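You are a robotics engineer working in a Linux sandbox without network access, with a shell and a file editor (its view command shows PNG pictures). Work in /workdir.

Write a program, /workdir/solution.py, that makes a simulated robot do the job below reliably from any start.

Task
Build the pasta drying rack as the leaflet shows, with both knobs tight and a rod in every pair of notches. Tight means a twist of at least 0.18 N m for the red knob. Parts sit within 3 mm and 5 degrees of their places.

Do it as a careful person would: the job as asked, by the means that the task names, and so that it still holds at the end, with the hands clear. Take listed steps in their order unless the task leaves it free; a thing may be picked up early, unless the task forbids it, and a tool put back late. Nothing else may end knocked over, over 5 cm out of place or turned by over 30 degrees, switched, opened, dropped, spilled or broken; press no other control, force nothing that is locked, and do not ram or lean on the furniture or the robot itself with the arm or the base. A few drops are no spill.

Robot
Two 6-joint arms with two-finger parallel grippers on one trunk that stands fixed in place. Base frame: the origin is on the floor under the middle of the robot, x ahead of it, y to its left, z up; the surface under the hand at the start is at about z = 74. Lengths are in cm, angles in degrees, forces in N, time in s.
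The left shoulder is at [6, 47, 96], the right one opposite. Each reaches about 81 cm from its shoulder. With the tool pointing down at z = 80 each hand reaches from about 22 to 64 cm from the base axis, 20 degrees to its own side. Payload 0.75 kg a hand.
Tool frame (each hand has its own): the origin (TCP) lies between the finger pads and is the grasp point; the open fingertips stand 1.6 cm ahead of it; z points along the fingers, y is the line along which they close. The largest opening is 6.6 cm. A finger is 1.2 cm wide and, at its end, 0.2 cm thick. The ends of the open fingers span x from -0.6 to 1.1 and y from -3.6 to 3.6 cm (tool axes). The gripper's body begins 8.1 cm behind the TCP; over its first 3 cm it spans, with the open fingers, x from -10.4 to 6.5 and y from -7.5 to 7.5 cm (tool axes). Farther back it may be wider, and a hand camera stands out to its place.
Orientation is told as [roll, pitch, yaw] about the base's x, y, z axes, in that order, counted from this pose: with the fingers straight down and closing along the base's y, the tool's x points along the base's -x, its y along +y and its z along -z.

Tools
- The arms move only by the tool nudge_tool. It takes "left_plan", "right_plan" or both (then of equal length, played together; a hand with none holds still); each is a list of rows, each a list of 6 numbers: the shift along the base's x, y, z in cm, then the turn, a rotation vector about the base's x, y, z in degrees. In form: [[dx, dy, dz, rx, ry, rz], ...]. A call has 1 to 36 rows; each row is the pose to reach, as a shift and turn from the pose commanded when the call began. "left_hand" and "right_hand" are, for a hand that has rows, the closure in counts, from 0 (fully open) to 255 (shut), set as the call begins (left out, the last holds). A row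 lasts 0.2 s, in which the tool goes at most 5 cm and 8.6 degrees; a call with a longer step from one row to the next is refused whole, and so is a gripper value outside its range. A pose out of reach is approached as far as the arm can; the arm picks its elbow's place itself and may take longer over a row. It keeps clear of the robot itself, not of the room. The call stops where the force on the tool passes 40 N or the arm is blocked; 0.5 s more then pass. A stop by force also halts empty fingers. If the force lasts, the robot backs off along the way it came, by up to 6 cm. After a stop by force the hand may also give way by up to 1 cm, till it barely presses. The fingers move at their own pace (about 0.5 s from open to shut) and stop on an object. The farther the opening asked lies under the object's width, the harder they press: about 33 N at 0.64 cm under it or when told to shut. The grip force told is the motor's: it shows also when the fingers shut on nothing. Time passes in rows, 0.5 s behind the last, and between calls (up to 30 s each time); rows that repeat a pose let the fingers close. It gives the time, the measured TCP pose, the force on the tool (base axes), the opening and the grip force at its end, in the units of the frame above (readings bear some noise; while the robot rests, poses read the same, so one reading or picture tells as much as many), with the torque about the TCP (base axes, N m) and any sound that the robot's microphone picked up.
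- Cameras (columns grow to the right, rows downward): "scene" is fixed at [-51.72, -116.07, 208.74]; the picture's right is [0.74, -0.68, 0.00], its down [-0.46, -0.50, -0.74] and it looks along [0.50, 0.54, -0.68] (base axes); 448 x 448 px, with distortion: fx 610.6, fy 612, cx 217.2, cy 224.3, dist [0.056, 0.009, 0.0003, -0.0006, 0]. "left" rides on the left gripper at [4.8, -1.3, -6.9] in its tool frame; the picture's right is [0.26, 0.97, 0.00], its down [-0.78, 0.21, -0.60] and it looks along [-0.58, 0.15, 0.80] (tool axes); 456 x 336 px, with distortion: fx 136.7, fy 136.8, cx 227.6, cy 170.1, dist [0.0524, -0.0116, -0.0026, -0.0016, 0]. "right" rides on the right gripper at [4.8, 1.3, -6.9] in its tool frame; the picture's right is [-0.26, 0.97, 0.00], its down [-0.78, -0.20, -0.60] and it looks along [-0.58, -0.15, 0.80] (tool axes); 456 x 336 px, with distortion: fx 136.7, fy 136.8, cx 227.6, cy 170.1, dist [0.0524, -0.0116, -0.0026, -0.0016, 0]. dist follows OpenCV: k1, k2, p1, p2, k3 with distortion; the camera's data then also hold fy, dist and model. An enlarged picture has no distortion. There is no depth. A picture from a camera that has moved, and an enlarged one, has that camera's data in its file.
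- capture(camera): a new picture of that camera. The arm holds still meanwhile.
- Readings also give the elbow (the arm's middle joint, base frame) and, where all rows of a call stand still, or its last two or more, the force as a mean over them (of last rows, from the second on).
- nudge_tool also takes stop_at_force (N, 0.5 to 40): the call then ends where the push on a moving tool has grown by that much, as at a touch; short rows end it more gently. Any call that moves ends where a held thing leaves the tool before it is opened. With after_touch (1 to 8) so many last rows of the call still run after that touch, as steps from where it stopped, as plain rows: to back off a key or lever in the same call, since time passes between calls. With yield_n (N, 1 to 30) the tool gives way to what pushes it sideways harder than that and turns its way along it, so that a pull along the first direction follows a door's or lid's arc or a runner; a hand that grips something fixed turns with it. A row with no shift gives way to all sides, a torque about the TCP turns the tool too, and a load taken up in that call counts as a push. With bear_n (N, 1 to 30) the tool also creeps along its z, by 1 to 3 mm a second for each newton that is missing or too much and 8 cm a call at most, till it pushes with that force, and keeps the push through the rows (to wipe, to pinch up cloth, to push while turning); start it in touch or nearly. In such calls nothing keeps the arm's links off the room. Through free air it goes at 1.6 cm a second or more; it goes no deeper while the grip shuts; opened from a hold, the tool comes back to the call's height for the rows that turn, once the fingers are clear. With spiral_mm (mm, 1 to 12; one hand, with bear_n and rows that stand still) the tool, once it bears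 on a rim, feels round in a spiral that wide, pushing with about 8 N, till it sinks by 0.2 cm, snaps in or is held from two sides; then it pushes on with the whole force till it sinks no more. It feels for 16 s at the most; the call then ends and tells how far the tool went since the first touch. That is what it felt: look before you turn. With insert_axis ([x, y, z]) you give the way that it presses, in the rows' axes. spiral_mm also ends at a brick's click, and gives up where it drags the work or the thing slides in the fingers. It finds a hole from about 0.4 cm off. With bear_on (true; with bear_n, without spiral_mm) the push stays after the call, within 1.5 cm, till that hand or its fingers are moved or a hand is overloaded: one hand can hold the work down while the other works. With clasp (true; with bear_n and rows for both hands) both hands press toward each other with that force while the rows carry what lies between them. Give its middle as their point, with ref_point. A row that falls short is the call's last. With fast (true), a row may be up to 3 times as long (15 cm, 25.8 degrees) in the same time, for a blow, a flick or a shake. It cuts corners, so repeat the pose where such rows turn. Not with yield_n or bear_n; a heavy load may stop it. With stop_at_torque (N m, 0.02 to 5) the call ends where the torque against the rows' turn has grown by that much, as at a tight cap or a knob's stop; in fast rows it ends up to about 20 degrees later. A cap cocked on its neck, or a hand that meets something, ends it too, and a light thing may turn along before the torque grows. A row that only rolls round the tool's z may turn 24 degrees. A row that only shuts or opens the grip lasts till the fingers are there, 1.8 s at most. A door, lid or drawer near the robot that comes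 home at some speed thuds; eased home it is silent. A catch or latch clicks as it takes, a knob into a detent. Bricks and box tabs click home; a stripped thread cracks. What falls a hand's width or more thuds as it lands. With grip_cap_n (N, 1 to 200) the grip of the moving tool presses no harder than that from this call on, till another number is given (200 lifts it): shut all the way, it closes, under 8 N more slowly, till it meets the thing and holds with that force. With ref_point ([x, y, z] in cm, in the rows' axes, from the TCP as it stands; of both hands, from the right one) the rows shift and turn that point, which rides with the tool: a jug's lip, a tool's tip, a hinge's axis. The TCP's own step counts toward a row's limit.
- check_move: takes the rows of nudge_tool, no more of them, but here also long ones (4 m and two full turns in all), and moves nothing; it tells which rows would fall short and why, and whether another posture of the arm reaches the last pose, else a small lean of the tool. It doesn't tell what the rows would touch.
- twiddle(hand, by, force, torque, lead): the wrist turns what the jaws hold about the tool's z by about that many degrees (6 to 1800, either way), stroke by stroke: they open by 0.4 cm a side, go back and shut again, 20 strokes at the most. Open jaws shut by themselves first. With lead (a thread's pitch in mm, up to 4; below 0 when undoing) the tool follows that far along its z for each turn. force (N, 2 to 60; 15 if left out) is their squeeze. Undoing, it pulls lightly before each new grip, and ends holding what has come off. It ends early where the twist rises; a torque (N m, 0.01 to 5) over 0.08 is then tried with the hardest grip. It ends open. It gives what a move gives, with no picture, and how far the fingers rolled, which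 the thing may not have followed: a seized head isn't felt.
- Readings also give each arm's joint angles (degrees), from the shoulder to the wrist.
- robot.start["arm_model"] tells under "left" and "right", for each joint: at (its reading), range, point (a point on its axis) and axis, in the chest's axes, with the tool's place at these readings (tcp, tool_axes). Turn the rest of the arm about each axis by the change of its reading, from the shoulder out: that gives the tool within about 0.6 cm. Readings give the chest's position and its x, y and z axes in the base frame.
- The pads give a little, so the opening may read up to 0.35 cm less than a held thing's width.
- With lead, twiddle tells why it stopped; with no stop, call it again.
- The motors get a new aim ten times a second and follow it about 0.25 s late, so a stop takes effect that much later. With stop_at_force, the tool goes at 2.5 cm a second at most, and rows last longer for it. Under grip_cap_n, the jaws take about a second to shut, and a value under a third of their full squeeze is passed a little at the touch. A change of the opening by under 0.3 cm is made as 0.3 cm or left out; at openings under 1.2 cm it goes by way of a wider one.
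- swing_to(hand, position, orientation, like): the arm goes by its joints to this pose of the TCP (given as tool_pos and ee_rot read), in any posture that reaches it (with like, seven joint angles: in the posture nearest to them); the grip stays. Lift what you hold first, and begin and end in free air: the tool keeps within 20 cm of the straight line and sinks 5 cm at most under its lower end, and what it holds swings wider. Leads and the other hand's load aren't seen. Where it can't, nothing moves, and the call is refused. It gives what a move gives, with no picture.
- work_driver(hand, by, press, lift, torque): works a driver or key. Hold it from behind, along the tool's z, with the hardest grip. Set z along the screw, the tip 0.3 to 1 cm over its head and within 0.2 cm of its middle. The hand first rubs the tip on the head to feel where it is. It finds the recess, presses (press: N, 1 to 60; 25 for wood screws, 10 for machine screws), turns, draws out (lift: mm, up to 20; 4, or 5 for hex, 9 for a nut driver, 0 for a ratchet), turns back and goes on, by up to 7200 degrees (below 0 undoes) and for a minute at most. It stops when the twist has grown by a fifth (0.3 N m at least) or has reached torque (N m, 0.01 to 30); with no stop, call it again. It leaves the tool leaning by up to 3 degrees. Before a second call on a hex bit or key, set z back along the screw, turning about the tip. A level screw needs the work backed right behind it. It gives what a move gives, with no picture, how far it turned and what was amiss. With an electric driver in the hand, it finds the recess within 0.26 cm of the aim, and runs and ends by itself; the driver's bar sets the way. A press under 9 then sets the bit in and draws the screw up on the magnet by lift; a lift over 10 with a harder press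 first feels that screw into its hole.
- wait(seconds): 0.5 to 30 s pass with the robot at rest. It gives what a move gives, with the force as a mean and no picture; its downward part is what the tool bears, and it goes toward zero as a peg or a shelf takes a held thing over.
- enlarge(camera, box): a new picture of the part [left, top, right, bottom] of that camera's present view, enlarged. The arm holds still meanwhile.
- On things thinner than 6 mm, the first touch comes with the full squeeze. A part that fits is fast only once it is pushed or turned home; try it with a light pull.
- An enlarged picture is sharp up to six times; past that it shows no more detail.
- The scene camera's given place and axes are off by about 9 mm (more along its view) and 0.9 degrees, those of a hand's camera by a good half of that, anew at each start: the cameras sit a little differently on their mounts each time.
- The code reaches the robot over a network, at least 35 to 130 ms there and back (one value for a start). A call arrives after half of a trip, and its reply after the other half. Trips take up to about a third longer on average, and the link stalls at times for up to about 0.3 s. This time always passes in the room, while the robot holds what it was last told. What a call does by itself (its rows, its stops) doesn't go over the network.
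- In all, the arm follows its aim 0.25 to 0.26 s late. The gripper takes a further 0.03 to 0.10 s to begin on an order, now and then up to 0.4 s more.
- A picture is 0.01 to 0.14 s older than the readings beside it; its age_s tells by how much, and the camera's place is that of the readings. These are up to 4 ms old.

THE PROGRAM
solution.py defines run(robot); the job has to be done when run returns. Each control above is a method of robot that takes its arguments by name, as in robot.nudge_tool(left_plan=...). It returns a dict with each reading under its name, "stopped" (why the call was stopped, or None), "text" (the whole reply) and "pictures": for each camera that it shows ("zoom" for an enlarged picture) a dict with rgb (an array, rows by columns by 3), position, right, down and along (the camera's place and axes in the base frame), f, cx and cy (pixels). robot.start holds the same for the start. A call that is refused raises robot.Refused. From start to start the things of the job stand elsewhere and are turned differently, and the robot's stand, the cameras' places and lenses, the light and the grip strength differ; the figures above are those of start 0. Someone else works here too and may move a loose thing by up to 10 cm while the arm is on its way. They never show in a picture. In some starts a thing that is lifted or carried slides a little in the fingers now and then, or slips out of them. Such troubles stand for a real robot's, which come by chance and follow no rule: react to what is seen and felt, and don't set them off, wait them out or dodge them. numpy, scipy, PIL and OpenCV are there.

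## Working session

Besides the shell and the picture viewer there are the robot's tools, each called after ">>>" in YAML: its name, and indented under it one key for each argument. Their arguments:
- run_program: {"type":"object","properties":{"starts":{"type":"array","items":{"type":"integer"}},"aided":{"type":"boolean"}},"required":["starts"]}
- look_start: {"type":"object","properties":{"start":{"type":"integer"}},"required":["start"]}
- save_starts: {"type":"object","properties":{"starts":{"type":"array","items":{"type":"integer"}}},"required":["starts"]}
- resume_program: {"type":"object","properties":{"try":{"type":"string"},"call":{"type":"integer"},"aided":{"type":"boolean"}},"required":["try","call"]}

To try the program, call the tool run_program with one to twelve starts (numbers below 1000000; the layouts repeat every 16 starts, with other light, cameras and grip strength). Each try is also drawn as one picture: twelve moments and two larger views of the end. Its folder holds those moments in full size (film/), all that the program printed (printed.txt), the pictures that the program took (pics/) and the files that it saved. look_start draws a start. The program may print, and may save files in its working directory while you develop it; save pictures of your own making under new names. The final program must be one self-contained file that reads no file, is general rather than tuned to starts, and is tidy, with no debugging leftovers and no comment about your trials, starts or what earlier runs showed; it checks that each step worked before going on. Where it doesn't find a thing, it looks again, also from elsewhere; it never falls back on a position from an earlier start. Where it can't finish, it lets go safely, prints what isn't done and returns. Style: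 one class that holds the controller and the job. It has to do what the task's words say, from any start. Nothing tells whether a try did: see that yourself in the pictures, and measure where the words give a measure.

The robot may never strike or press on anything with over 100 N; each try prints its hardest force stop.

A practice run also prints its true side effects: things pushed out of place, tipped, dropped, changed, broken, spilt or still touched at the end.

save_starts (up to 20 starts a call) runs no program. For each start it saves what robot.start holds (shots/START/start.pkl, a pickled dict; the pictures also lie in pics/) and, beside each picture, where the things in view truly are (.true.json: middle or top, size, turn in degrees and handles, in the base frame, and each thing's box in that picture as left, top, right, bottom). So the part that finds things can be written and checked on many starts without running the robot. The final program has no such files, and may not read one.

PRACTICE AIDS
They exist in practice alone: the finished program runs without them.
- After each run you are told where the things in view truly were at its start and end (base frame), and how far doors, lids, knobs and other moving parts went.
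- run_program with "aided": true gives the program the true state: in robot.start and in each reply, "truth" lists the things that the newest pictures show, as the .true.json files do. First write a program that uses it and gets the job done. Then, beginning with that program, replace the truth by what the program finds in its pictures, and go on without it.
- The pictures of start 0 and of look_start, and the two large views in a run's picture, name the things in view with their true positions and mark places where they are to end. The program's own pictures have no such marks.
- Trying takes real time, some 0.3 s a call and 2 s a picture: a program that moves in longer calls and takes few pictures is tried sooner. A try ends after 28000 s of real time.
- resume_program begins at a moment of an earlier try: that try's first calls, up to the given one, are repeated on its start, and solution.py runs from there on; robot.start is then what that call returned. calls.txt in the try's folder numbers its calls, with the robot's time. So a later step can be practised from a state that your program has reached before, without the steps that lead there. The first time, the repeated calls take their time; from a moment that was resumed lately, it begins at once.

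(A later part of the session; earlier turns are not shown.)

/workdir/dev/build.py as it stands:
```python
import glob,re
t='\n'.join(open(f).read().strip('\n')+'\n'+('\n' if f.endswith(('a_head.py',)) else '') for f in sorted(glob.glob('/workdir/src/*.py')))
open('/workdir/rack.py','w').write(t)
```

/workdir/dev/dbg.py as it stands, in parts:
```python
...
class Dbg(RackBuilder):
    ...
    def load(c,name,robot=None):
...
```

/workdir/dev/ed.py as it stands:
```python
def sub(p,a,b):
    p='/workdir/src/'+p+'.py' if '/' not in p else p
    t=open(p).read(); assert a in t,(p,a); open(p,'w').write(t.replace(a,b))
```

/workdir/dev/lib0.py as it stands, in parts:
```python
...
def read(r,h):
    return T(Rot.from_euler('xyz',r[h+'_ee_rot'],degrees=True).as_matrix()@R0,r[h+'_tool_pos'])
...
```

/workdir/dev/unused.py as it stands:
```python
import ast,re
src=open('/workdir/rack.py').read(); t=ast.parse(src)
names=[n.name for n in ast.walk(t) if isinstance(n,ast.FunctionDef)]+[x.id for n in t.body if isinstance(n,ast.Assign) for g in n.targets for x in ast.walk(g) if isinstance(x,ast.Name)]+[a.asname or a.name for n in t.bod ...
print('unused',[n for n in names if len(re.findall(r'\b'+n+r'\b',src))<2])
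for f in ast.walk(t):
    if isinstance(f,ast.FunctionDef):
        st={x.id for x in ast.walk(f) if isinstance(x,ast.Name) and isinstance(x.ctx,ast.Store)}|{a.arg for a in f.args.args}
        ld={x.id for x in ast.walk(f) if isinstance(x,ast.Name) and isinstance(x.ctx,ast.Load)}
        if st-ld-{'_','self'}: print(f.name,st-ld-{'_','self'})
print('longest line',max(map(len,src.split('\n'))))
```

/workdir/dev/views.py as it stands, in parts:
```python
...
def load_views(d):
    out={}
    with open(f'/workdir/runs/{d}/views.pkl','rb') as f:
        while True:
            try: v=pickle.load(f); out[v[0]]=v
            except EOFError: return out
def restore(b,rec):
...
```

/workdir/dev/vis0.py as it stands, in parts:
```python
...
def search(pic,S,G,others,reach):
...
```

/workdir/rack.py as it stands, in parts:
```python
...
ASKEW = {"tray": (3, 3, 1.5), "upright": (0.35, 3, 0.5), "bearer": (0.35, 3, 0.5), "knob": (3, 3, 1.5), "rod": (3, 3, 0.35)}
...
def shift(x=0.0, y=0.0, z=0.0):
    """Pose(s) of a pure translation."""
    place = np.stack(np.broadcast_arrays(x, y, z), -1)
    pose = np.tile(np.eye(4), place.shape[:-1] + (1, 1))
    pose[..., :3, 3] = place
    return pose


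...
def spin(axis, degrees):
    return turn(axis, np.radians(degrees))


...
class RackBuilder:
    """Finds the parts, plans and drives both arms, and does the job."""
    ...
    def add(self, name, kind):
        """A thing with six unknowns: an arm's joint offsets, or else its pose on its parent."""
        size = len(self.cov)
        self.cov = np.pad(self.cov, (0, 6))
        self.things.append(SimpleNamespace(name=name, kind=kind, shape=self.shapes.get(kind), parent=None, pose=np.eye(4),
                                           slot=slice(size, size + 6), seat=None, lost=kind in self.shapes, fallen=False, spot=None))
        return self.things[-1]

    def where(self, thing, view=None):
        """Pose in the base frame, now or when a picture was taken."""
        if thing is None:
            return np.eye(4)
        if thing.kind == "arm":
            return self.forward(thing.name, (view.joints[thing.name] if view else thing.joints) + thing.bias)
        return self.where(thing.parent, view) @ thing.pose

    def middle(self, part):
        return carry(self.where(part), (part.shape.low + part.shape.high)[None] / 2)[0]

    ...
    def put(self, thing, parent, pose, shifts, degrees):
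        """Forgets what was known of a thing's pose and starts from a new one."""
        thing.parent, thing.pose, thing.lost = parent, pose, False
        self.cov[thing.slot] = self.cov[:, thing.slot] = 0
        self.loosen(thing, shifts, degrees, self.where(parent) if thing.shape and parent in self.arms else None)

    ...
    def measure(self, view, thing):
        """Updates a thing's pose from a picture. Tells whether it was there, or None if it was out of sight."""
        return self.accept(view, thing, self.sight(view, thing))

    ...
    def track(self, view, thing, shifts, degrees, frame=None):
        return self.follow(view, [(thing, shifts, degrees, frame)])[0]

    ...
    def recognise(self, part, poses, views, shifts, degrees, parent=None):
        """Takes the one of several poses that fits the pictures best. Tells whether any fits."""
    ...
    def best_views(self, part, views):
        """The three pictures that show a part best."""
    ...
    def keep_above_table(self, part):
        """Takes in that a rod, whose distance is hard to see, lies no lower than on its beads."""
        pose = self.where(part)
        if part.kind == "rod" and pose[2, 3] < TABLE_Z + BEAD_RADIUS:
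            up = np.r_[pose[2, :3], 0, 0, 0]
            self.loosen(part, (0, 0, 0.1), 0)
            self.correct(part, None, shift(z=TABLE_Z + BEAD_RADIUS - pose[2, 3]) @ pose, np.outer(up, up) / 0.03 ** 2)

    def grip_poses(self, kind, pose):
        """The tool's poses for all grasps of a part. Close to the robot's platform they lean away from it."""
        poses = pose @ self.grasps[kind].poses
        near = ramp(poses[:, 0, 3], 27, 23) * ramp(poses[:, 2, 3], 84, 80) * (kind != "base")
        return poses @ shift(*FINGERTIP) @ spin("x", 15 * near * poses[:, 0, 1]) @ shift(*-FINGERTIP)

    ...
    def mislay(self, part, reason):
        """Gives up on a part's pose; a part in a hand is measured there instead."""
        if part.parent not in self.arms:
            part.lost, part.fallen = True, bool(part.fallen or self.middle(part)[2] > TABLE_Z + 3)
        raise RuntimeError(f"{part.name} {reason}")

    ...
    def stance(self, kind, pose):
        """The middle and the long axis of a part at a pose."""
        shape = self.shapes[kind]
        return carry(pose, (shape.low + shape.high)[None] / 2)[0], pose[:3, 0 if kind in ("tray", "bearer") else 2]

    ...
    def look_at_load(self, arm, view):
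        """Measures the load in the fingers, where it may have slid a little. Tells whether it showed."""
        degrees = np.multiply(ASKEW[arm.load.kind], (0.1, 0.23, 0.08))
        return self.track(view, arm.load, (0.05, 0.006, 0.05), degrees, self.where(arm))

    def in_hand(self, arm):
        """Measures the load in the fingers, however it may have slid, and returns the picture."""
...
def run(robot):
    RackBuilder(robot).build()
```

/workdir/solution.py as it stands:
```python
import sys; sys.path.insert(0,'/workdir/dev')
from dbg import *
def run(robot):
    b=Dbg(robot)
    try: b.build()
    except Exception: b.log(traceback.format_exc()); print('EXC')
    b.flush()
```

```bash
cd /workdir/dev; cp -r ../src /tmp/src_055; cat > /tmp/ed1.py <<'E'
from ed import sub
sub('h_survey','''    def recognise(self, part, poses, views, shifts, degrees, parent=None):''','''    def recognise(self, part, poses, views, shifts, degrees, parent=None, least=0.33):''')
sub('h_survey','''        return max(ratings) > 0.33 and any([self.measure(view, part) for view in self.best_views(part, views)])
''','''        return max(ratings) > least and any([self.measure(view, part) for view in self.best_views(part, views)])

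    def realign(self, view, part):
        """Sides and notches also match at other places along a part, so a poor fit has to beat those. Tells whether it lost."""
        pose, known, rating = part.pose, self.cov.copy(), self.rating(part, [view])
        if rating > 0.57 or part.kind == "knob":
            return False
        guesses = pose @ shift(*np.outer(self.stance(part.kind, np.eye(4))[1], np.arange(-10.5, 11, 0.7)))
        spread = SLIPPED[part.kind] if part.parent else ((0.4, 0.4, 0.05), (0.3, 0.3, 1))
        if self.recognise(part, guesses, [view], *spread, part.parent, max(rating + 0.08, 0.48)):
            return True
        part.pose, self.cov = pose, known
        return False
''')
sub('a_head','''# How loosely a part lies in its seat''','''SLIPPED = {kind: ((0.4, 0.1, 0.4), np.add(degrees, (0.3, 1, 0.5))) for kind, degrees in ASKEW.items()}
# How loosely a part lies in its seat''')
sub('i_grasp','''        if not self.look_at_load(arm, view):
            x, pitch = np.mgrid[-1.5:2:1.5, -60:61:10].reshape(2, -1)
            pose, spread = part.pose, ((0.4, 0.1, 0.4), np.add(ASKEW[part.kind], (0.3, 1, 0.5)))
            if not self.recognise(part, shift(x, 0, 0.8) @ spin("y", pitch) @ shift(z=-0.8) @ pose, [view], *spread, arm):
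                self.put(part, arm, pose, *spread)
                raise RuntimeError(f"{part.name} does not show in the {arm.name} hand")
        return view
''','''        seen, pose = self.look_at_load(arm, view), part.pose
        if not seen:
            x, pitch = np.mgrid[-1.5:2:1.5, -60:61:10].reshape(2, -1)
            guesses = shift(x, 0, 0.8) @ spin("y", pitch) @ shift(z=-0.8) @ pose
            seen = self.recognise(part, guesses, [view], *SLIPPED[part.kind], arm)
        if not seen:
            self.put(part, arm, pose, *SLIPPED[part.kind])
        if not (self.realign(view, part) or seen):
            raise RuntimeError(f"{part.name} does not show in the {arm.name} hand")
        return view
''')
sub('i_grasp','''            if not self.track(self.photograph(arm), part, (0.1, 0.1, 0.03 if part.kind == "rod" else 0.002), (0.03, 0.03, 0.5)):
                self.mislay(part, "is not where it was")
            self.keep_above_table(part)
            goal = self.grip_poses(part.kind, self.where(part))[index]
''','''            self.find_again(self.photograph(arm), part)
            goal = self.grip_poses(part.kind, self.where(part))[index]
''')
sub('i_grasp','''    def close_on(self, arm, part, index):''','''    def find_again(self, view, part):
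        """Measures a part that is about to be gripped; someone may have moved it. Setbacks make a poorer fit do."""
        expected = self.middle(part)
        seen = self.track(view, part, (0.1, 0.1, 0.03 if part.kind == "rod" else 0.002), (0.03, 0.03, 0.5))
        seen = (self.realign(view, part) or seen) and self.rating(part, [view]) > 0.45 - 0.04 * self.stalls
        if not seen or np.linalg.norm(self.middle(part) - expected) > 4:
            self.mislay(part, "is not where it was")
        self.keep_above_table(part)

    def close_on(self, arm, part, index):''')
sub('i_grasp','''pose[:3, 0 if kind in ("tray", "bearer") else 2]''','''pose[:3, 0 if kind in ("base", "tray", "bearer") else 2]''')
E
PYTHONPATH=. python3 /tmp/ed1.py; python3 build.py; grep -n 'parent' ../src/j_site.py
cat > /tmp/e.py <<'E'
import re,sys,os
from views import *
from multiprocessing import Pool
os.chdir('/tmp')
class Q(Dbg):
    def log(s,*a): pass
    def accept(s,v,t,f): return RackBuilder.accept(s,v,t,f)
    def photograph(s,arm,points=None): return s.v
    def realign(s,v,p):
        m=s.middle(p); ax=s.stance(p.kind,s.where(p))[1]; r0=s.rating(p,[v]); t=time.time(); ok=super().realign(v,p)
        s.out=f'{r0:.2f}'+(f'->{s.rating(p,[v]):.2f} by {(s.middle(p)-m)@ax:.1f}' if ok else '')+f' {time.time()-t:.0f}s'; return ok
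R=pickle.load(open('/tmp/R.pkl','rb'))
def job(run):
    L=open(f'/workdir/runs/{run}/log.txt').read()
    V=load_views(run); b=Q.load(f'/workdir/runs/{run}/stock.pkl'); out=[]
    for kind,c,r,st,i,ok in R:
        if st!=run[9:] or r>0.57 or kind=='knob': continue
        name=re.search(rf'v +{i} ({kind} \d)',L)[1]
        b.v=v=restore(b,V[i]); p=next(x for x in b.parts if x.name==name); res=''
        try:
            if c=='hand': b.in_hand(v.arm)
            else: b.find_again(v,p)
        except RuntimeError as e: res='X'
        out.append(f'{kind[:3]} {c[0]} v{i} {b.out} {res}')
    return run[9:]+': '+' | '.join(out)
import glob
runs=[r.split('/')[-1] for r in sorted(glob.glob('/workdir/runs/055_*'))]
print('\n'.join(Pool(2).map(job,runs,1)))
E
time PYTHONPATH=.:$PYTHONPATH python3 /tmp/e.py
```

```text
47:        loose = [part for part in self.parts[1:] if not part.lost and not part.seat and part.parent not in self.arms]
59: upr h v57 0.51 2s 
61: 
69: upr h v13 0.51 2s  | bea t v29 0.56 4s  | bea h v31 0.39->0.48 by 2.5 5s  | tra h v36 0.57 2s  | tra h v37 0.57->0.67 by 0.2 3s  | bea t v52 0.01 6s X | bea h v67 0.54 6s  | rod h v139 0.47 2s 
70: rod h v159 0.57 1s 
71: 
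72: tra t v11 0.02 3s X | rod h v169 0.57 1s  | rod h v179 0.56 1s  | rod h v210 0.55->0.68 by 0.4 1s 
73: upr t v11 0.32->0.66 by 6.1 3s X | upr t v12 0.24->0.65 by 8.7 3s X | bea h v44 0.50 5s  | bea h v102 0.55 6s  | bea h v103 0.52 6s  | bea h v104 0.50 6s 
74: tra h v32 0.55 1s  | tra h v33 0.56 2s 
75: tra h v52 0.54 2s  | upr h v56 0.45 2s  | bea t v66 0.40->0.58 by -6.9 7s X | bea t v67 0.38->0.65 by -7.0 6s X | bea h v68 0.35->0.64 by -7.2 7s  | bea h v69 0.37 6s  | bea h v70 0.36->0.49 by -9.0 6s  | bea t v85 0.38->0.67 by 5.6 6s X | bea t v86 0.38->0.67 by 5.6 6s X | bea h v87 0.27->0.66 by 5.4 6s  | bea h v88 0.41 6s  | bea t v103 0.40->0.66 by -5.6 6s X | bea t v104 0.41->0.67 by -5.6 6s X | bea h v105 0.26->0.56 by -5.4 5s  | bea h v106 0.27->0.64 by -5.4 6s  | bea h v107 0.25->0.62 by -5.4 6s  | bea t v122 0.50->0.65 by -5.6 6s X | bea t v123 0.52->0.61 by -5.6 6s X | bea h v124 0.40->0.62 by -5.8 6s  | bea h v125 0.49->0.63 by 5.8 6s  | bea h v126 0.44->0.61 by 5.8 7s  | bea t v141 0.45 5s  | bea t v142 0.39 5s X | bea h v143 0.26->0.59 by 5.7 6s  | bea t v158 0.51 5s  | bea t v159 0.41 6s X | bea h v160 0.23->0.59 by 5.7 7s  | bea t v175 0.32 6s X | bea t v176 0.26 7s X | bea t v189 0.22 7s X
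76: rod h v120 0.49->0.66 by -0.3 1s  | rod h v121 0.50->0.63 by -2.1 1s  | rod t v122 0.53->0.68 by -0.6 2s  | rod h v130 0.57 1s  | rod h v140 0.57 1s  | rod h v141 0.53 1s  | rod h v150 0.55 1s  | rod h v151 0.57 1s 
77: tra h v48 0.57 2s  | bea h v65 0.46 6s 
78: 
real	4m19.116s
user	4m40.801s
sys	0m34.681s
```

```bash
cd /workdir/dev; cat > /tmp/ed1.py <<'E'
from ed import sub
sub('h_survey','''        """Sides and notches also match at other places along a part, so a poor fit has to beat those. Tells whether it lost."""''','''        """Sides and notches also match at wrong places along a part. Tells whether a poor fit gave way to a clearly better one."""''')
sub('h_survey','''        guesses = pose @ shift(*np.outer(self.stance(part.kind, np.eye(4))[1], np.arange(-10.5, 11, 0.7)))
        spread = SLIPPED[part.kind] if part.parent else ((0.4, 0.4, 0.05), (0.3, 0.3, 1))
        if self.recognise(part, guesses, [view], *spread, part.parent, max(rating + 0.08, 0.48)):
            return True
        part.pose, self.cov = pose, known
        return False
''','''        axis = self.stance(part.kind, np.eye(4))[1]
        guesses = pose @ shift(*np.outer(axis, np.arange(-10.5, 11, 0.7)))
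        spread = SLIPPED[part.kind] if part.parent else ((0.4, 0.4, 0.05), (0.3, 0.3, 1))
        better = self.recognise(part, guesses, [view], *spread, part.parent, max(rating + 0.08, 0.55))
        if better and axis @ self.cov[part.slot, part.slot][:3, :3] @ axis < 0.3 ** 2:  # an end or a notch must show
            return True
        part.pose, self.cov = pose, known
        return False
''')
sub('i_grasp','''        seen = (self.realign(view, part) or seen) and self.rating(part, [view]) > 0.45 - 0.04 * self.stalls
''','''        if part.kind != "knob":
            seen = self.realign(view, part) or seen and self.rating(part, [view]) > min(0.52, 0.56 - 0.04 * self.stalls)
''')
E
PYTHONPATH=. python3 /tmp/ed1.py; python3 build.py; sed -i 's/if st!=run\[9:\] or r>0.57/if st!=run[9:] or st=="75" and i>130 or r>0.57/' /tmp/e.py; time PYTHONPATH=.:$PYTHONPATH python3 /tmp/e.py
```

```text
59: upr h v57 0.51 2s 
61: 
69: upr h v13 0.51 2s  | bea t v29 0.56 5s  | bea h v31 0.39 5s  | tra h v36 0.57 2s  | tra h v37 0.57->0.67 by 0.2 3s  | bea t v52 0.01 6s X | bea h v67 0.54 7s  | rod h v139 0.47 1s 
70: rod h v159 0.57 1s 
71: 
72: tra t v11 0.02 3s X | rod h v169 0.57 1s  | rod h v179 0.56 1s  | rod h v210 0.55->0.68 by 0.4 1s 
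73: upr t v11 0.32->0.66 by 6.1 2s X | upr t v12 0.24->0.65 by 8.7 3s X | bea h v44 0.50 6s  | bea h v102 0.55 6s  | bea h v103 0.52 6s  | bea h v104 0.50 6s 
74: tra h v32 0.55 1s  | tra h v33 0.56 2s 
75: tra h v52 0.54 2s  | upr h v56 0.45 2s  | bea t v66 0.40->0.58 by -6.9 6s X | bea t v67 0.38->0.65 by -7.0 6s X | bea h v68 0.35->0.64 by -7.2 6s  | bea h v69 0.37 6s  | bea h v70 0.36 6s  | bea t v85 0.38->0.67 by 5.6 6s X | bea t v86 0.38->0.67 by 5.6 5s X | bea h v87 0.27->0.66 by 5.4 6s  | bea h v88 0.41 6s  | bea t v103 0.40->0.66 by -5.6 6s X | bea t v104 0.41->0.67 by -5.6 5s X | bea h v105 0.26 5s  | bea h v106 0.27->0.64 by -5.4 6s  | bea h v107 0.25->0.62 by -5.4 7s  | bea t v122 0.50->0.65 by -5.6 6s X | bea t v123 0.52->0.61 by -5.6 6s X | bea h v124 0.40->0.62 by -5.8 6s  | bea h v125 0.49->0.63 by 5.8 7s  | bea h v126 0.44->0.61 by 5.8 7s 
76: rod h v120 0.49->0.66 by -0.3 1s  | rod h v121 0.50 1s  | rod t v122 0.53->0.68 by -0.6 2s  | rod h v130 0.57 1s  | rod h v140 0.57 1s  | rod h v141 0.53 1s  | rod h v150 0.55 1s  | rod h v151 0.57 1s 
77: tra h v48 0.57 2s  | bea h v65 0.46 6s 
78: 
real	3m4.797s
user	3m39.972s
sys	0m24.317s
```

```bash
cd /workdir; cat src/j_site.py | sed -n 60,158p; grep -h WRUNG runs/055_start*/log.txt | awk '{print $4,$5,$7}' | sort | uniq -c | sort -k1nr | head -40
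```

```text
        """A place for the base where the right hand can stand straight over both studs."""
        start = self.where(self.base)
        x, y, angle = np.mgrid[26:54:2, -56:0:2, -60:61:12].reshape(3, -1)
        sites = shift(x, y, TABLE_Z) @ turn("z", np.arctan2(start[1, 0], start[0, 0]) + np.radians(angle))
        sockets = carry(sites, np.array([(SOCKET_X, 0, 0), (-SOCKET_X, 0, 0)]))
        distance = np.linalg.norm((sockets - SHOULDER["right"])[..., :2], axis=-1)
        keep = (distance.max(1) < 51.5) & (distance.min(1) > 28)
        sites, effort = sites[keep], (np.hypot(x - start[0, 3], y - start[1, 3]) / 8 + np.abs(angle) / 25)[keep]
        loose, blocked, barred = self.in_the_way(sites)
        rough = effort + np.array([2.5 + 10 * (part.kind == "rod") for part in loose]) @ blocked + 1000 * barred
        for _ in range(12):
            choices = []
            while len(choices) < 5 and rough.min() < 1000:
                site, cost = sites[rough.argmin()], rough.min() - 2.5 * blocked[:, rough.argmin()].sum()
                rough[np.linalg.norm((sites - site) * (10, 10, 10, 1), axis=(1, 2)) < 3.2] = 1000
                choices.append((cost + self.site_cost(site) + 2.5 * len(self.to_park(site)), site))
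            for cost, site in sorted(choices, key=lambda choice: choice[0]):
                if cost < np.inf and self.can_clear(site):
                    return site
        raise RuntimeError("there is no room for the rack within reach")

    def can_clear(self, site):
        """Reserves the base's way to a site, and tries out in thought whether all parts in it can be laid aside."""
        self.reserved = self.under([("base", pose) for pose in self.between(self.where(self.base), site, np.linspace(0, 1, 9))], 0.5)
        parts = self.to_park(site)
        poses = [part.pose for part in parts]
        try:
            for part in parts:
                arm, index = self.parking_grasp(part)
                place = self.parking_place(arm, part, self.grasps[part.kind].poses[index], site)
                if not place:
                    return False
                part.pose = place[0]
            return True
        finally:
            for part, pose in zip(parts, poses):
                part.pose = pose

    def parking_grasp(self, part):
        costs = np.array([self.pickings(arm, part.kind, self.where(part), self.obstacles(part)) for arm in self.arms])
        hand, index = np.unravel_index(np.argmin(costs + [[0], [20]]), costs.shape)
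        return self.arms[hand], index

    def park(self, part, site):
        arm, index = self.parking_grasp(part)
        if self.pickings(arm, part.kind, self.where(part), self.obstacles(part))[index] == np.inf:
            self.shove(part)
        self.pick(arm, part, index)
        self.lay_aside(arm, site)

    def slide_base(self, site):
        """Pinches a rail or a socket's wall and slides the base toward a site, as far as one grasp allows."""
        base, start, obstacles = self.base, self.where(self.base), self.obstacles(self.base)
        for share in (1, 0.7, 0.4):
            way = self.between(start, site, np.linspace(0, share, 4))
            costs = np.array([np.max([self.pickings(arm, "base", pose, obstacles) for pose in way], 0) for arm in self.arms])
            if np.isfinite(costs).any():
                break
        else:
            raise RuntimeError("the base is out of reach")
        hand, index = np.unravel_index(costs.argmin(), costs.shape)
        arm = self.arms[hand]
        self.withdraw(self.other(arm))
        self.close_on(arm, base, index)
        level, way = self.where(arm), gap(start, way[-1])
        count = int(max(np.linalg.norm(way[:2]) / 4, abs(way[5]) / 0.18)) + 1

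        def flat(pose, step):
            return advance(pose, step * (1, 1, 0, 0, 0, 1))

        for goal in self.between(start, site, share * np.r_[np.linspace(0, 1, count + 1)[1:], 1]):
            before = flat(level, gap(level, self.where(arm)))
            self.glide(arm, flat(base.pose, gap(base.pose, goal)) @ invert(base.pose) @ before, 0.35, free=False)
            base.pose = flat(level, gap(level, self.where(arm))) @ invert(before) @ base.pose
            self.loosen(base, (0.2, 0.2, 0.02), (0.1, 0.1, 5), shift(*before[:3, 3]))
            if arm.opening < 0.25 or not self.measure(self.photograph(arm), base):
                break
        self.glide(arm, self.where(arm), free=False)
        self.release(arm)
        self.put(base, None, self.between(base.pose, base.pose, 0)[0], (0.8, 0.8, 0.01), (0.03, 0.03, 3))
        if not self.measure(self.look_over(self.middle(base), 20, arms=[arm]), base):
            self.mislay(base, "is not where it was slid")

    def prepare_site(self):
        """Step 1: clears a site in the right arm's reach and slides the base there."""
        for _ in range(4):
            here = self.where(self.base)
            if self.site_cost(here) < SITE_LIMIT and not self.to_park(here):
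                self.reserved = self.covered([self.base], 0.5)
                return
            for arm in self.arms:
                if arm.load:
                    self.lay_aside(arm, here)
            site = here if self.site_cost(here) < SITE_LIMIT and self.can_clear(here) else self.choose_site()
            for part in self.to_park(site):
                self.park(part, site)
            if site is not here:
                self.slide_base(site)
        raise RuntimeError("the base could not be brought within reach")
      5 True 0.28 0.01
      4 True 0.27 0.01
      4 True 0.28 0.0
      3 True 0.27 -0.01
      3 True 0.27 -0.03
      3 True 0.28 0.02
      2 True 0.26 -0.01
      2 True 0.26 -0.04
      2 True 0.26 0.02
      2 True 0.27 -0.0
      2 True 0.27 0.02
      2 True 0.28 -0.01
      2 True 0.28 -0.02
      1 False 0.27 0.09
      1 False 0.27 0.14
      1 False 0.27 0.18
      1 False 0.27 0.2
      1 False 0.27 0.26
      1 False 0.28 0.21
      1 False 0.28 0.26
      1 False 0.28 0.31
      1 True 0.26 -0.02
      1 True 0.26 0.01
      1 True 0.27 -0.04
      1 True 0.27 0.04
      1 True 0.27 0.06
      1 True 0.28 -0.03
      1 True 0.28 0.03
      1 True 0.28 0.04
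```

```bash
cd /workdir; cat src/d_kin.py src/f_motion.py; sed -n 1,58p src/j_site.py
```

```text
    # ------------------------------------------------------------------ kinematics

    @staticmethod
    def links(hand, joints):
        """Frames after each of the six joints, and last the tool's, for one or many joint sets."""
        q = np.moveaxis(joints, -1, 0)
        waist = shift(*SHOULDER[hand]) @ turn("z", q[0])
        upper = waist @ turn("y", q[1] + ELBOW_BEND)
        elbow = upper @ shift(z=UPPER_ARM) @ turn("y", q[2] - ELBOW_BEND - np.pi / 2)
        forearm = elbow @ shift(x=FOREARM) @ turn("x", q[3])
        wrist = forearm @ turn("y", q[4])
        flange = wrist @ turn("x", q[5])
        return waist, upper, elbow, forearm, wrist, flange, flange @ shift(x=HAND) @ spin("y", 90)

    def forward(self, hand, joints):
        return self.links(hand, joints)[-1]

    @staticmethod
    def inverse(hand, pose, roll=0.0):
        """Elbow-up joint angles for tool pose(s), with the forearm's roll on the side of `roll`."""
        wrist = pose[..., :3, 3] - HAND * pose[..., :3, 2] - SHOULDER[hand]
        waist, span = np.arctan2(wrist[..., 1], wrist[..., 0]), np.linalg.norm(wrist, axis=-1)
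        slant = np.arccos(wrist[..., 2] / span)
        upper = slant - np.arccos(np.clip((UPPER_ARM ** 2 + span ** 2 - FOREARM ** 2) / (2 * UPPER_ARM * span), -1, 1))
        fore = slant + np.arccos(np.clip((FOREARM ** 2 + span ** 2 - UPPER_ARM ** 2) / (2 * FOREARM * span), -1, 1))
        m = turn("y", np.pi / 2 - fore) @ turn("z", -waist) @ pose @ spin("y", -90)
        side = np.where(np.cos(np.arctan2(m[..., 1, 0], -m[..., 2, 0]) - roll) < 0, -1, 1)
        return np.stack([waist, upper - ELBOW_BEND, fore - upper + ELBOW_BEND,
                         np.arctan2(side * m[..., 1, 0], -side * m[..., 2, 0]),
                         side * np.arccos(np.clip(m[..., 0, 0], -1, 1)),
                         np.arctan2(side * m[..., 0, 1], side * m[..., 0, 2])], -1)

    def joint_twists(self, hand, joints, pose):
        """How a pose that rides on the tool moves, in its own axes, as each joint turns."""
        back = invert(pose)
        return np.array([adjoint(back @ frame)[:, 3 + axis]
                         for frame, axis in zip(self.links(hand, joints), (2, 1, 1, 0, 1, 0))]).T

    # ------------------------------------------------------------------ driving the arms

    def call(self, tool, **arguments):
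        reply = getattr(self.robot, tool)(**arguments)
        if "time" in reply:
            self.note(reply)
        return reply

    def note(self, reply):
        """Takes in the readings; the coarse joint angles are refined by the tool's pose."""
        weights = np.diag([100, 100, 100, 700, 700, 700.0]) ** 2
        for arm in self.arms:
            rotation = Rotation.from_euler("xyz", reply[f"{arm.name}_ee_rot"], degrees=True).as_rotvec()
            pose = to_pose(np.r_[reply[f"{arm.name}_tool_pos"], rotation]) @ TOOL_DOWN
            joints = np.radians(np.delete(reply[f"{arm.name}_joint angles"], 2)) * JOINT_SIGNS[arm.name]
            slope = self.joint_twists(arm.name, joints, pose)
            miss = to_twist(invert(self.forward(arm.name, joints)) @ pose)
            arm.joints = joints + np.linalg.solve(slope.T @ weights @ slope + 1e6 * np.eye(6), slope.T @ weights @ miss)
            arm.opening, arm.twist = reply[f"{arm.name}_opening"], -pose[:3, 2] @ reply[f"{arm.name}_moment"]
            arm.shape, arm.gripping = self.finger_shape(arm.opening), reply[f"{arm.name}_grip_force"] > 5

    def give(self, arm, joints, point, force):
        """How far the aim of the soft joints must lead for the tool to push with a force at one of its points."""
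        frame = shift(*carry(self.forward(arm.name, joints), np.array([point]))[0])
        return self.joint_twists(arm.name, joints, frame)[:3].T @ force / JOINT_STIFFNESS

    def sag(self, arm, joints):
        return self.give(arm, joints, (0, 0, -12), (0, 0, 10)) * (0, 1.08, 0.8, 0, 0, 0)

    def swing(self, arm, aim):
        """Goes to joint aims by the joints. Unlike rows this is absolute, and can pass a straight wrist."""
        pose = self.forward(arm.name, aim) @ TOOL_DOWN
        try:
            reply = self.call("swing_to", hand=arm.name, position=pose[:3, 3].tolist(),
                              orientation=Rotation.from_matrix(pose[:3, :3]).as_euler("xyz", degrees=True).tolist(),
                              like=np.insert(np.degrees(aim) * JOINT_SIGNS[arm.name], 2, 0).tolist())
        except self.robot.Refused:
            return False
        arm.aim = arm.joints if reply["stopped"] else aim
        return not reply["stopped"]

    def anchor(self, arm):
        """Makes the motors' aim known again, where the arm stands."""
        arm.aim, arm.lag, arm.trim = arm.joints + self.sag(arm, arm.joints), np.zeros(6), np.zeros(6)
        self.swing(arm, arm.aim.clip(*JOINT_LIMITS))

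    def send(self, arm, aims, **options):
        """Sends joint aims as rows. Tells whether all were played."""
        poses = [self.forward(arm.name, arm.aim)]
        for before, aim in zip([arm.aim, *aims], aims):
            step = gap(poses[-1], self.forward(arm.name, aim))
            limit = 8.2 if np.abs(aim - before)[:5].any() else 23.5
            count = int(max(np.linalg.norm(step[:3]) / 4.7, np.degrees(np.linalg.norm(step[3:])) / limit)) + 1
            poses += list(self.forward(arm.name, np.linspace(before, aim, count + 1)[1:]))
        for first in range(0, len(poses) - 1, 36):
            rows = np.array([gap(poses[first], pose) for pose in poses[first + 1:first + 37]])
            rows[:, 3:] = np.degrees(rows[:, 3:])
            reply = self.call("nudge_tool", **{f"{arm.name}_plan": rows.round(4).tolist()}, **options)
            if reply["stopped"] or "out of reach" in reply["text"]:
                self.anchor(arm)
                return False
        arm.aim = aims[-1]
        return True

    def play(self, arm, aims, **options):
        """Plays joint aims, and minds the loads. Tells whether all were played."""
        bends = np.array([arm.aim, *aims])[:, 4]
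        straight = np.flatnonzero((np.abs(bends[1:]) < 0.2) | (bends[1:] * bends[:-1] < 0))
        if len(straight) and np.abs(bends - bends[0]).max() > 0.2:
            first, last = straight[0], straight[np.argmax(np.diff(straight, append=999) > 1)] + 1
            last = min(last, len(aims) - 1)
            done = (self.send(arm, aims[:first] or [arm.aim], **options)
                    and (self.swing(arm, aims[last]) or self.send(arm, aims[first:last + 1]))
                    and (last + 1 == len(aims) or self.play(arm, aims[last + 1:])))
        else:
            done = self.send(arm, aims, **options)
        for each in self.arms:
            if each.load and each.opening < 0.1:
                self.drop(each)
        return done

    def drop(self, arm):
        """Notes that a hand has lost its load."""
        part, arm.load = arm.load, None
        self.attach(part, None)
        part.lost = part.fallen = True
        raise RuntimeError(f"{part.name} slipped out of the {arm.name} hand")

    def drive(self, arm, path, pace=1.0, free=True, **options):
        """Follows true joint waypoints, leading each joint by its sag and stiction. `free` means out of touch."""
        path = np.vstack([arm.joints, np.array(path) - arm.bias])
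        path = np.where(np.ptp(path, axis=0) < SMALLEST_STEP, arm.joints, path)
        path = np.vstack([path[:1]] + [np.linspace(a, b, 4)[1:] for a, b in zip(path, path[1:])])
        poses = self.forward(arm.name, path)
        effort = np.r_[0, np.cumsum(np.max([np.linalg.norm(np.diff(poses[:, :3, 3], axis=0), axis=1) / 4.2,
                                            np.linalg.norm(np.diff(poses[:, :3, :3], axis=0), axis=(1, 2)) / 0.19,
                                            np.abs(np.diff(path, axis=0)).max(1) / 0.17], 0) / pace + 1e-9)]
        steps = np.ones(int(effort[-1] + 1.6))
        steps[-1] = 0.4
        marks = np.cumsum(steps) / steps.sum() * effort[-1]
        aims, before, arm.lag = [], arm.joints, np.zeros(6)
        for joints in np.column_stack([np.interp(marks, effort, column) for column in path.T]):
            arm.lag = np.where(np.abs(joints - before) > 0.0003, np.sign(joints - before) * JOINT_STICTION, arm.lag)
            aims.append(joints + self.sag(arm, joints) + arm.lag + arm.trim)
            before = joints
        arrived = self.play(arm, aims, **options)
        if arrived and free:
            arm.trim = np.clip(arm.trim + before - arm.joints, -0.035, 0.035)
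        walk = np.abs(np.diff(path, axis=0)).sum(0).clip(0, 1)
        self.cov[arm.slot, arm.slot] += np.diag(walk * np.radians(0.03) ** 2)
        return arrived

    def glide(self, arm, goal, pace=0.5, **options):
        """Moves the tool along a straight line to a true pose."""
        start, path = self.where(arm), [arm.joints + arm.bias]
        step = gap(start, goal)
        for share in np.linspace(0, 1, 2 + int(np.linalg.norm(step[:3]) / 1.5 + 6 * np.linalg.norm(step[3:])))[1:]:
            pose, joints = advance(start, share * step), path[-1]
            for _ in range(3):
                slope = self.joint_twists(arm.name, joints, pose) * [[1], [1], [1], [15], [15], [15]]
                miss = to_twist(invert(self.forward(arm.name, joints)) @ pose) * [1, 1, 1, 15, 15, 15]
                joints = joints + np.linalg.solve(slope.T @ slope + 2 * np.eye(6), slope.T @ miss)
            path.append(joints)
        return self.drive(arm, path[1:], pace, **options)

    def raise_by(self, arm, height, pace=0.5, **options):
        return self.glide(arm, shift(z=height) @ self.where(arm), pace, **options)

    def settle(self, arm, goal, point=FINGERTIP, tolerance=(0.08, 0.08, 0.25), degrees=0.7, tries=4):
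        """Brings a point of the tool within tolerance of where a goal pose puts it; by the wrist alone if that will do."""
        lever, tolerance = shift(*point), np.r_[tolerance, np.full(3, np.radians(degrees))]
        for attempt in range(tries + 1):
            joints, now = arm.joints + arm.bias, self.where(arm) @ lever
            miss = gap(now, goal @ lever) / tolerance
            if np.abs(miss).max() < 1 or attempt == tries:
                return np.abs(miss).max() < 1
            slope = self.joint_twists(arm.name, joints, shift(*now[:3, 3]))[:, 3:] / tolerance[:, None]
            step = np.linalg.lstsq(slope, miss, rcond=0.02)[0]
            fine = np.abs(miss - slope @ step).max() < 0.9
            if not (self.drive(arm, [joints + np.r_[0, 0, 0, step]]) if fine else self.glide(arm, goal, 0.4)):
                return False

    @staticmethod
    def resting(arm):
        """The present aim without the lead for stiction, under which the joints would creep on."""
        lag, arm.lag = arm.lag, np.zeros(6)
        return arm.aim - lag

    def roll(self, arm, degrees, pace, **options):
        """Turns the last joint to an angle, by `pace` degrees a row."""
        aim, rows = self.resting(arm), 1 + int(abs(np.degrees(arm.aim[5]) - degrees) / pace)
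        return self.play(arm, list(np.linspace(aim, np.r_[aim[:5], np.radians(degrees)], rows + 1)[1:]), **options)

    @staticmethod
    def counts(opening):
        return int(np.clip(round((MAX_OPENING - opening) * 255 / MAX_OPENING), 0, 255))

    def set_fingers(self, arm, opening):
        """Opens the fingers to a width, or shuts them hard for 0."""
        self.play(arm, [self.resting(arm)], **{f"{arm.name}_hand": self.counts(opening)})

    # ------------------------------------------------------------------ the rack's site

    def rack_seats(self):
        """The places of the parts on the base, in the leaflet's order, and the seats that each rests on."""
        def seat(kind, pose, *on):
            return SimpleNamespace(kind=kind, pose=pose, on=on or [ground], part=None, done=False, aim_off=np.zeros(3))

        ground, top = SimpleNamespace(pose=np.eye(4), part=self.base), BASE_TOP + POST_LENGTH
        uprights = [seat("upright", shift(x, 0, BASE_TOP)) for x in (SOCKET_X, -SOCKET_X)]
        bearers = [seat("bearer", post.pose @ shift(z=POST_LENGTH) @ spin("z", 90), post) for post in uprights]
        knobs = [seat("knob", bearer.pose @ shift(z=BEARER_TOP), bearer) for bearer in bearers]
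        rods = [seat("rod", shift(0, side * y, top + NOTCH_FLOOR + ROD_RADIUS) @ spin("y", 90), *bearers)
                for y in NOTCHES[::-1] for side in (1, -1)]  # side by side in turn, or their weight would tilt the uprights
        return [seat("tray", shift(z=BASE_TOP)), *uprights, *bearers, *knobs, *rods]

    def rack_obstacles(self, site, kind):
        """The base at a site, and what stands on it by the time that a kind is fetched."""
        order = list(PART_COUNTS)
        return self.walled([("base", site)] + [(seat.kind, site @ seat.pose) for seat in self.seats
                                               if order.index(seat.kind) <= order.index(kind) and seat.kind != "rod"])

    def wanted(self, seat, target, obstacles):
        """What each grasp costs for fitting a part at a seat; inf if it won't do."""
        grasps = self.grasps[seat.kind]
        cost = np.full(len(grasps.cost), np.inf)
        cost[grasps.final] = self.placings(self.right, seat.kind, target, grasps.poses[grasps.final], obstacles)[0]
        return cost + grasps.cost

    def site_cost(self, site):
        """How awkward it is for the right arm to build the rack with the base at a site."""
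        hulls = [("base", site)] + [(seat.kind, site @ seat.pose) for seat in self.seats]
        return sum(self.wanted(seat, hulls[i + 1][1], hulls[:min(i + 1, 8)]).min()
                   for i, seat in enumerate(self.seats) if not seat.done and (seat.kind != "rod" or abs(seat.pose[1, 3]) > 11))

    @staticmethod
    def between(start, sites, shares):
        """Poses on the table at shares of the way from a start to one or more sites."""
        shares = np.reshape(shares, (-1,) + (1,) * (sites.ndim - 2))
        x, y = [start[i, 3] + shares * (sites[..., i, 3] - start[i, 3]) for i in (0, 1)]
        angle = np.arctan2(sites[..., :2, 0] @ start[:2, 1], sites[..., :2, 0] @ start[:2, 0])
        return shift(x, y, TABLE_Z) @ turn("z", np.arctan2(start[1, 0], start[0, 0]) + shares * angle)

    def in_the_way(self, sites):
        """The loose parts, and for each of them the sites that the base can't slide to past it."""
        rim = np.array([(x, y, 1) for x in np.linspace(-14, 14, 13) for y in np.linspace(-6.5, 6.5, 6)])
        points = carry(self.between(self.where(self.base), sites, np.linspace(0, 1, 9)), rim)
        loose = [part for part in self.parts[1:] if not part.lost and not part.seat and part.parent not in self.arms]
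        gaps = [self.to_hull(part.kind, self.where(part), points) for part in loose]
        gaps = np.array(gaps + [self.lookup(layer, points) for layer in (self.to_rest, self.to_leaflet, self.distances(~self.table))]).min(-1)
        blocked = (gaps.min(1) < np.minimum(gaps[:, 0] - 0.4, 2)) | (gaps[:, -1] < 2.5)
        return loose, blocked[:-3], blocked[-3:].any(0)

    def to_park(self, site):
        """The parts that lie in the base's way, or that could not be taken once the rack stands at a site."""
        loose, blocked, _ = self.in_the_way(site[None])
        return [part for part, blocks in zip(loose, blocked[:, 0]) if blocks or part.kind != "rod" and not np.isfinite(
            self.pickings(self.right, part.kind, self.where(part), self.rack_obstacles(site, part.kind))).any()]
```

```bash
cd /workdir; cat src/g_plan.py
```

```text
    # ------------------------------------------------------------------ keeping clear, and paths

    @staticmethod
    def hand_spheres(arm, opening):
        """Rows of x, y, z and radius that cover the gripper, in the tool's frame."""
        fingers = [(1.25, (0.05, 0.55), 0.1, 0.25), (0.5, (-0.2, 0.65), 0.28, 0.38), (-0.6, (-0.45, 0.7), 0.58, 0.55),
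                   (-2.0, (-0.8, 0.7), 1.0, 0.85), (-3.7, (-1.3, 0.9), 1.4, 1.2), (-5.7, (-2.0, 1.6), 1.6, 1.6)]
        side = 1.5 if arm.name == "right" else -1.5
        return np.array([(x, s * (opening / 2 + y), z, r) for z, xs, y, r in fingers for x in xs for s in (-1, 1)]
                        + [(x, y, -9.8, 1.8) for x in (-1.8, 0.8) for y in (-6.1, -3.1, 0, 3.1, 6.1)]
                        + [(5.5, side, -8.6, 1.5), (3.3, side, -9.0, 1.2), (-8.2, 0, -11.5, 3.4), (-5, 0, -12.5, 2.6),
                           (-0.7, 0, -12.5, 3.8), (0, 0, -16.5, 3.8), (0, 0, -20, 4.0)])

    def body(self, arm, joints, opening, loaded=True):
        """Centres and radii of spheres that cover an arm, and what it holds, at many joint sets."""
        spheres = self.hand_spheres(arm, opening)
        if loaded and arm.load:
            low, high, rounding = HULLS[arm.load.kind]
            radius = rounding + np.min(np.subtract(high, low)) * 0.65 + 0.2
            axes = [np.linspace(a, b, 2 + int((b - a) / 2.4)) if b - a > 3 else [(a + b) / 2] for a, b in zip(low, high)]
            points = carry(arm.load.pose, np.stack(np.meshgrid(*axes), -1).reshape(-1, 3))
            spheres = np.vstack([spheres, np.c_[points, np.full(len(points), radius)]])
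        links = self.links(arm.name, joints)
        along = np.arange(5, 31, 5.0)[:, None]
        points = [carry(links[6], spheres[:, :3]), carry(links[3], along * (-1, 0, 0)), carry(links[1], along[2:] * (0, 0, 1))]
        return np.concatenate(points, -2), np.r_[spheres[:, 3], np.full(10, 4.2)]

    @staticmethod
    def lookup(layer, points):
        """Values of a table map under points."""
        rows = np.clip((points[..., 0] - MAP_X[0, 0]) / CELL + 0.5, 0, layer.shape[0] - 1).astype(int)
        columns = np.clip((points[..., 1] - MAP_Y[0, 0]) / CELL + 0.5, 0, layer.shape[1] - 1).astype(int)
        return layer[rows, columns]

    @staticmethod
    def to_hull(kind, pose, points):
        low, high, rounding = HULLS[kind]
        points = (points - pose[:3, 3]) @ pose[:3, :3]
        return np.linalg.norm(points - np.clip(points, low, high), axis=-1) - rounding

    def obstacles(self, *ignore):
        """Kinds and poses of the parts that lie or stand somewhere."""
        return [(part.kind, self.where(part)) for part in self.parts
                if not part.lost and part not in ignore and part.parent not in self.arms]

    @staticmethod
    def walled(obstacles):
        """The obstacles, with walls in place of the fitted bearers: a hand is hard to get out from under them."""
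        return obstacles + [(kind, shift(z=z) @ pose) for kind, pose in obstacles
                            if kind == "bearer" and pose[2, 3] > TABLE_Z + 15 for z in (-10, -5, 6)]

    def room(self, points, obstacles):
        """Distance of points from the table, the robot's platform and all that stands on the table."""
        x, height = points[..., 0], points[..., 2] - TABLE_Z
        free = np.minimum(height, np.hypot((x - PLATFORM_X).clip(0), (points[..., 2] - PLATFORM_Z).clip(0)) - PLATFORM_MARGIN)
        free = np.minimum(free, np.hypot(self.lookup(self.to_rest, points), np.maximum(height - 1.7, 0)))
        free = np.minimum(free, np.hypot(self.lookup(self.to_leaflet, points), np.maximum(height - 32, 0)))
        for kind, pose in obstacles:
            near = height < pose[2, 3] - TABLE_Z + 12 + 19 * abs(pose[2, 2]) * (kind in ("upright", "rod"))
            free[near] = np.minimum(free[near], self.to_hull(kind, pose, points[near]))
        return free

    def clearance(self, arm, joints, opening, obstacles, loaded=True, other_arm=True):
        """Free distance round each sphere of an arm at many joint sets, with the spheres' radii."""
        points, radii = self.body(arm, joints, opening, loaded)
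        free = self.room(points, obstacles)
        column = np.linalg.norm(points[..., :-10, :] - SHOULDER[arm.name] + (0, 0, 4), axis=-1) - 11
        free[..., :-10] = np.minimum(free[..., :-10], column)
        if other_arm:
            other = self.other(arm)
            low, high = points.min((0, 1)) - 10, points.max((0, 1)) + 10
            for centre, radius in zip(*self.body(other, other.joints + other.bias, other.opening)):
                if (centre > low).all() and (centre < high).all():
                    free = np.minimum(free, np.linalg.norm(points - centre, axis=-1) - radius)
        return free - radii, radii

    def other(self, arm):
        return self.left if arm is self.right else self.right

    def postures(self, arm, stages):
        """Joints for the first of some arrays of tool poses, and what it costs to reach them all; inf if out of reach."""
        choices = []
        for roll in (0, np.pi):
            joints = [self.inverse(arm.name, stages[0], roll)]
            joints += [self.inverse(arm.name, poses, joints[0][..., 3]) for poses in stages[1:]]
            joints = np.array(joints)
            room = np.minimum(joints - JOINT_LIMITS[0], JOINT_LIMITS[1] - joints).min(-1)
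            bend = joints[..., 2] - ELBOW_BEND
            cost = (4 * np.exp(-8 * room.clip(0)) + 30 * np.exp(-7 * bend.clip(0)) + 0.4 * np.abs(joints[..., 3])
                    + 3 * np.exp(-(joints[..., 4] / 0.3) ** 2) + 3 * np.abs(joints - joints[0])[..., 3])
            choices.append((joints, np.where((room > 0.05) & (bend > 0.3), cost, np.inf).max(0)))
        (joints, cost), (flipped, flipped_cost) = choices
        return np.where((cost <= flipped_cost)[:, None], joints, flipped), np.minimum(cost, flipped_cost)

    def rate(self, arm, stages, opening, obstacles, loaded=False, slack=0.0):
        """Like `postures`, with a cost for passing near things, and inf for overlapping them by more than `slack`."""
        joints, cost = self.postures(arm, stages)
        opening = np.broadcast_to(opening, cost.shape)
        for width in np.unique(opening):
            for stage in joints[:2]:
                index = np.flatnonzero(np.isfinite(cost) & (opening == width))
                if len(index):
                    free, radii = self.clearance(arm, stage[index], width, obstacles, loaded, False)
                    cost[index] += np.where((free / radii).min(1) > -slack, np.exp(-4 * free.clip(0) / (radii + 0.2)).sum(1), np.inf)
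        return joints, cost

    @staticmethod
    def segment(start, end):
        """Joint sets from one to another. The forearm doesn't roll while the wrist is straight, as poses can't tell it."""
        joints = np.linspace(start, end, 3 + int(np.linalg.norm((end - start) * JOINT_LEVERS) / 2.2))
        share = np.r_[0, np.cumsum(ramp(np.abs(joints[1:, 4] + joints[:-1, 4]), 0.4, 1.0) + 1e-3)]
        joints[:, 3] = start[3] + (end[3] - start[3]) * share / share[-1]
        return joints[1:]

    def route(self, arm, goal, opening):
        """Joint waypoints to a goal that keep well clear of everything, or None."""
        start, obstacles = arm.joints + arm.bias, self.obstacles()

        def free(joints):
            return self.clearance(arm, joints, opening, obstacles)[0].min(1)

        def apart(a, b):
            return np.linalg.norm((a - b) * JOINT_LEVERS, axis=-1)

        ends = free(np.array([start, goal]))

        def needed(joints):
            near_ends = np.minimum(ends[0] + 0.06 * margin * apart(joints, start), ends[1] + 0.06 * margin * apart(joints, goal))
            return np.minimum(near_ends - 0.5, margin)

        def passable(a, b):
            joints = self.segment(a, b)
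            return (free(joints) > needed(joints)).all()

        def exits(joints):
            x, y, z, back = self.random.normal((0, 0, 6, 6), (5, 5, 6, 4), (30, 4)).T
            return self.inverse(arm.name, shift(x, y, z) @ self.forward(arm.name, joints) @ shift(z=-back), joints[3])

        def straightened(way):
            if len(way) == 1:
                return way[1:]
            far = next((i for i in range(len(way) - 1, 1, -1) if passable(way[0], way[i])), 1)
            return np.vstack([self.segment(way[0], way[far]), straightened(way[far:])])

        for scatter, margin in ((0.1, 3), (0.25, 2.5), (0.45, 2), (0.25, 1.2)):
            if passable(start, goal):
                return self.segment(start, goal)
            nodes = start + self.random.uniform(-0.3, 1.3, (240, 1)).clip(0, 1) * (goal - start)
            nodes[:, 1:3] += self.random.uniform(0, 1, (240, 1)) * (TUCKED - nodes[:, 1:3])
            nodes += scatter * self.random.normal(0, 1, (240, 6))
            nodes = np.vstack([nodes, exits(start), exits(goal)]).clip(*JOINT_LIMITS * 0.97)
            nodes = np.vstack([start, goal, nodes[(free(nodes) > needed(nodes) + 0.5) & (nodes[:, 2] > 0.5) & (np.abs(nodes[:, 4]) > 0.4)]])
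            lengths, checked = (apart(nodes[:, None], nodes) + 4) ** 1.6, set()
            for _ in range(120):
                before = shortest_path(lengths, indices=1, return_predecessors=True)[1]
                if before[0] < 0:
                    break
                path = [0]
                while path[-1] != 1:
                    path.append(before[path[-1]])
                for a, b in zip(path, path[1:]):
                    if (a, b) not in checked and not passable(nodes[a], nodes[b]):
                        lengths[a, b] = lengths[b, a] = 0
                        break
                    checked.add((a, b))
                else:
                    return straightened(nodes[path])
        return None

    def travel(self, arm, goal, opening=None):
        """Takes the arm to true joint angles round all obstacles, setting the fingers on the way."""
        options = {} if opening is None else {f"{arm.name}_hand": self.counts(opening)}
        for _ in range(4):
            path = self.route(arm, goal, max(arm.opening, opening or 0))
            if path is None:
                self.raise_by(arm, np.clip(84 - self.where(arm)[2, 3], 0, 3))
            elif self.drive(arm, path, **options) and np.abs(arm.joints + arm.bias - goal).max() < 0.5:
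                return
        raise RuntimeError(f"the {arm.name} arm found no way")

    def go(self, arm, pose, opening=None):
        """Takes the tool to a pose, or to one above it if there is no room."""
        joints, cost = self.postures(arm, [shift(z=np.arange(0, 16, 3)) @ pose])
        free = self.clearance(arm, joints[0], MAX_OPENING, self.obstacles(), other_arm=False)[0].min(1)
        self.travel(arm, joints[0, np.argmax(np.minimum(free, 3.5) - 99 * np.isinf(cost))], opening)

    def withdraw(self, arm):
        """Takes an arm out to its own side."""
        pose = upright_tool(33, 0.9 * SHOULDER[arm.name][1] - 8 * (arm is self.right), 104)
        if np.linalg.norm(gap(self.where(arm), pose)) > 2:
            self.go(arm, pose)
```

```bash
cd /workdir/dev; cat mock.py; time python3 mock.py 027_start17 036_start38 2>&1 | tail -12; python3 unused.py
```

```text
from dbg import *
class Mock(Dbg):
    grip=0; rows=0
    def call(s,tool,**k): s.n+=1; return {'stopped':'x','text':''}
    def play(s,arm,aims,**o):
        s.n+=1; s.t+=0.5+0.2*len(aims); s.last={a.name+'_wrist_force':0 for a in s.arms}
        c=o.get(arm.name+'_hand')
        if c is not None: arm.opening=s.grip if c==255 else 6.6*(1-c/255)
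        q=aims[-1]-arm.lag-arm.trim
        for _ in range(3): j=q-s.sag(arm,q if _==0 else j)
        arm.twist=0
        if c is not None: arm.gripping=c==255
        if c is None or len(aims)>1: arm.joints=j
        arm.aim=aims[-1]; return True
    def close_on(s,arm,part,index): s.grip=s.grasps[part.kind].width[index]; super().close_on(arm,part,index)
    def photograph(s,arm,points=None): s.npic+=1; s.n+=1
    def measure(s,v,t): return True
    def follow(s,v,m): return [True]*len(m)
    def engaged(s,seat): return True
    def start_thread(s,seat): s.line_up(seat); return True
    def tighten(s,seat): s.roll(s.right,160,23); seat.part.pose=seat.part.pose@shift(z=-0.5)
    def dump(s,*a,**k): pass
if __name__=='__main__':
    Dbg.__init__(Mock.__new__(Mock),SimpleNamespace(start=pickle.load(open('/workdir/shots/0/start.pkl','rb'))))
    for d in sys.argv[1:]:
        os.chdir('/workdir/runs/'+d); b=Mock.load('stock.pkl'); b.logf=open('mock.txt','w'); t=time.time(); b.t=0
        try:
            b.assemble()
            r='ok'
        except Exception: r=traceback.format_exc()[-400:]
        L=open('mock.txt').read()
        print(d,r,f'cpu {time.time()-t:.0f}s sim {b.t:.0f}s calls {b.n} pics {b.npic} grasps',L.count('GRASP'),'lays',L.count('LAY'),'slides',L.count('SLIDE'),flush=True)
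                        ^^^^^^^^
AttributeError: 'NoneType' object has no attribute 'arm'
 cpu 3s sim 3s calls 25 pics 11 grasps 1 lays 0 slides 0
036_start38                                                      ~~~~~~~~~~~~~~~^^^^^^^^^^^^^
  File "/workdir/rack.py", line 1102, in best_views
    return sorted(views, key=badness)[:3]
           ~~~~~~^^^^^^^^^^^^^^^^^^^^
  File "/workdir/rack.py", line 1098, in badness
    camera = self.where(view.arm.camera, view)
                        ^^^^^^^^
AttributeError: 'NoneType' object has no attribute 'arm'
 cpu 3s sim 4s calls 25 pics 11 grasps 1 lays 0 slides 0
unused ['run', '__init__']
longest line 142
real	0m7.992s
user	0m6.692s
sys	0m1.006s
```

```bash
cd /workdir/dev; sed -i 's/    def measure(s,v,t): return True/    def measure(s,v,t): return True\n    def rating(s,p,v): return 0.7/' mock.py; python3 mock.py 027_start17 036_start38 2>&1 | tail -12; timeout 500 python3 fuzz.py 0 3 2>&1 | tail; cd ..; cp rack.py solution.py; python3 -m pyflakes solution.py 2>&1 | head; grep -nE 'open\(|pickle|imwrite|truth|start [0-9]' solution.py
```

```text
027_start17 ok cpu 24s sim 509s calls 499 pics 162 grasps 28 lays 4 slides 1
036_start38 ok cpu 18s sim 496s calls 502 pics 164 grasps 28 lays 4 slides 1
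053_start61 2 ok 0 12 [] 73s
053_start59 0 ok 15 2 [] 79s
053_start60 1 ok 15 9 [] 124s
python3.13: No module named pyflakes
```

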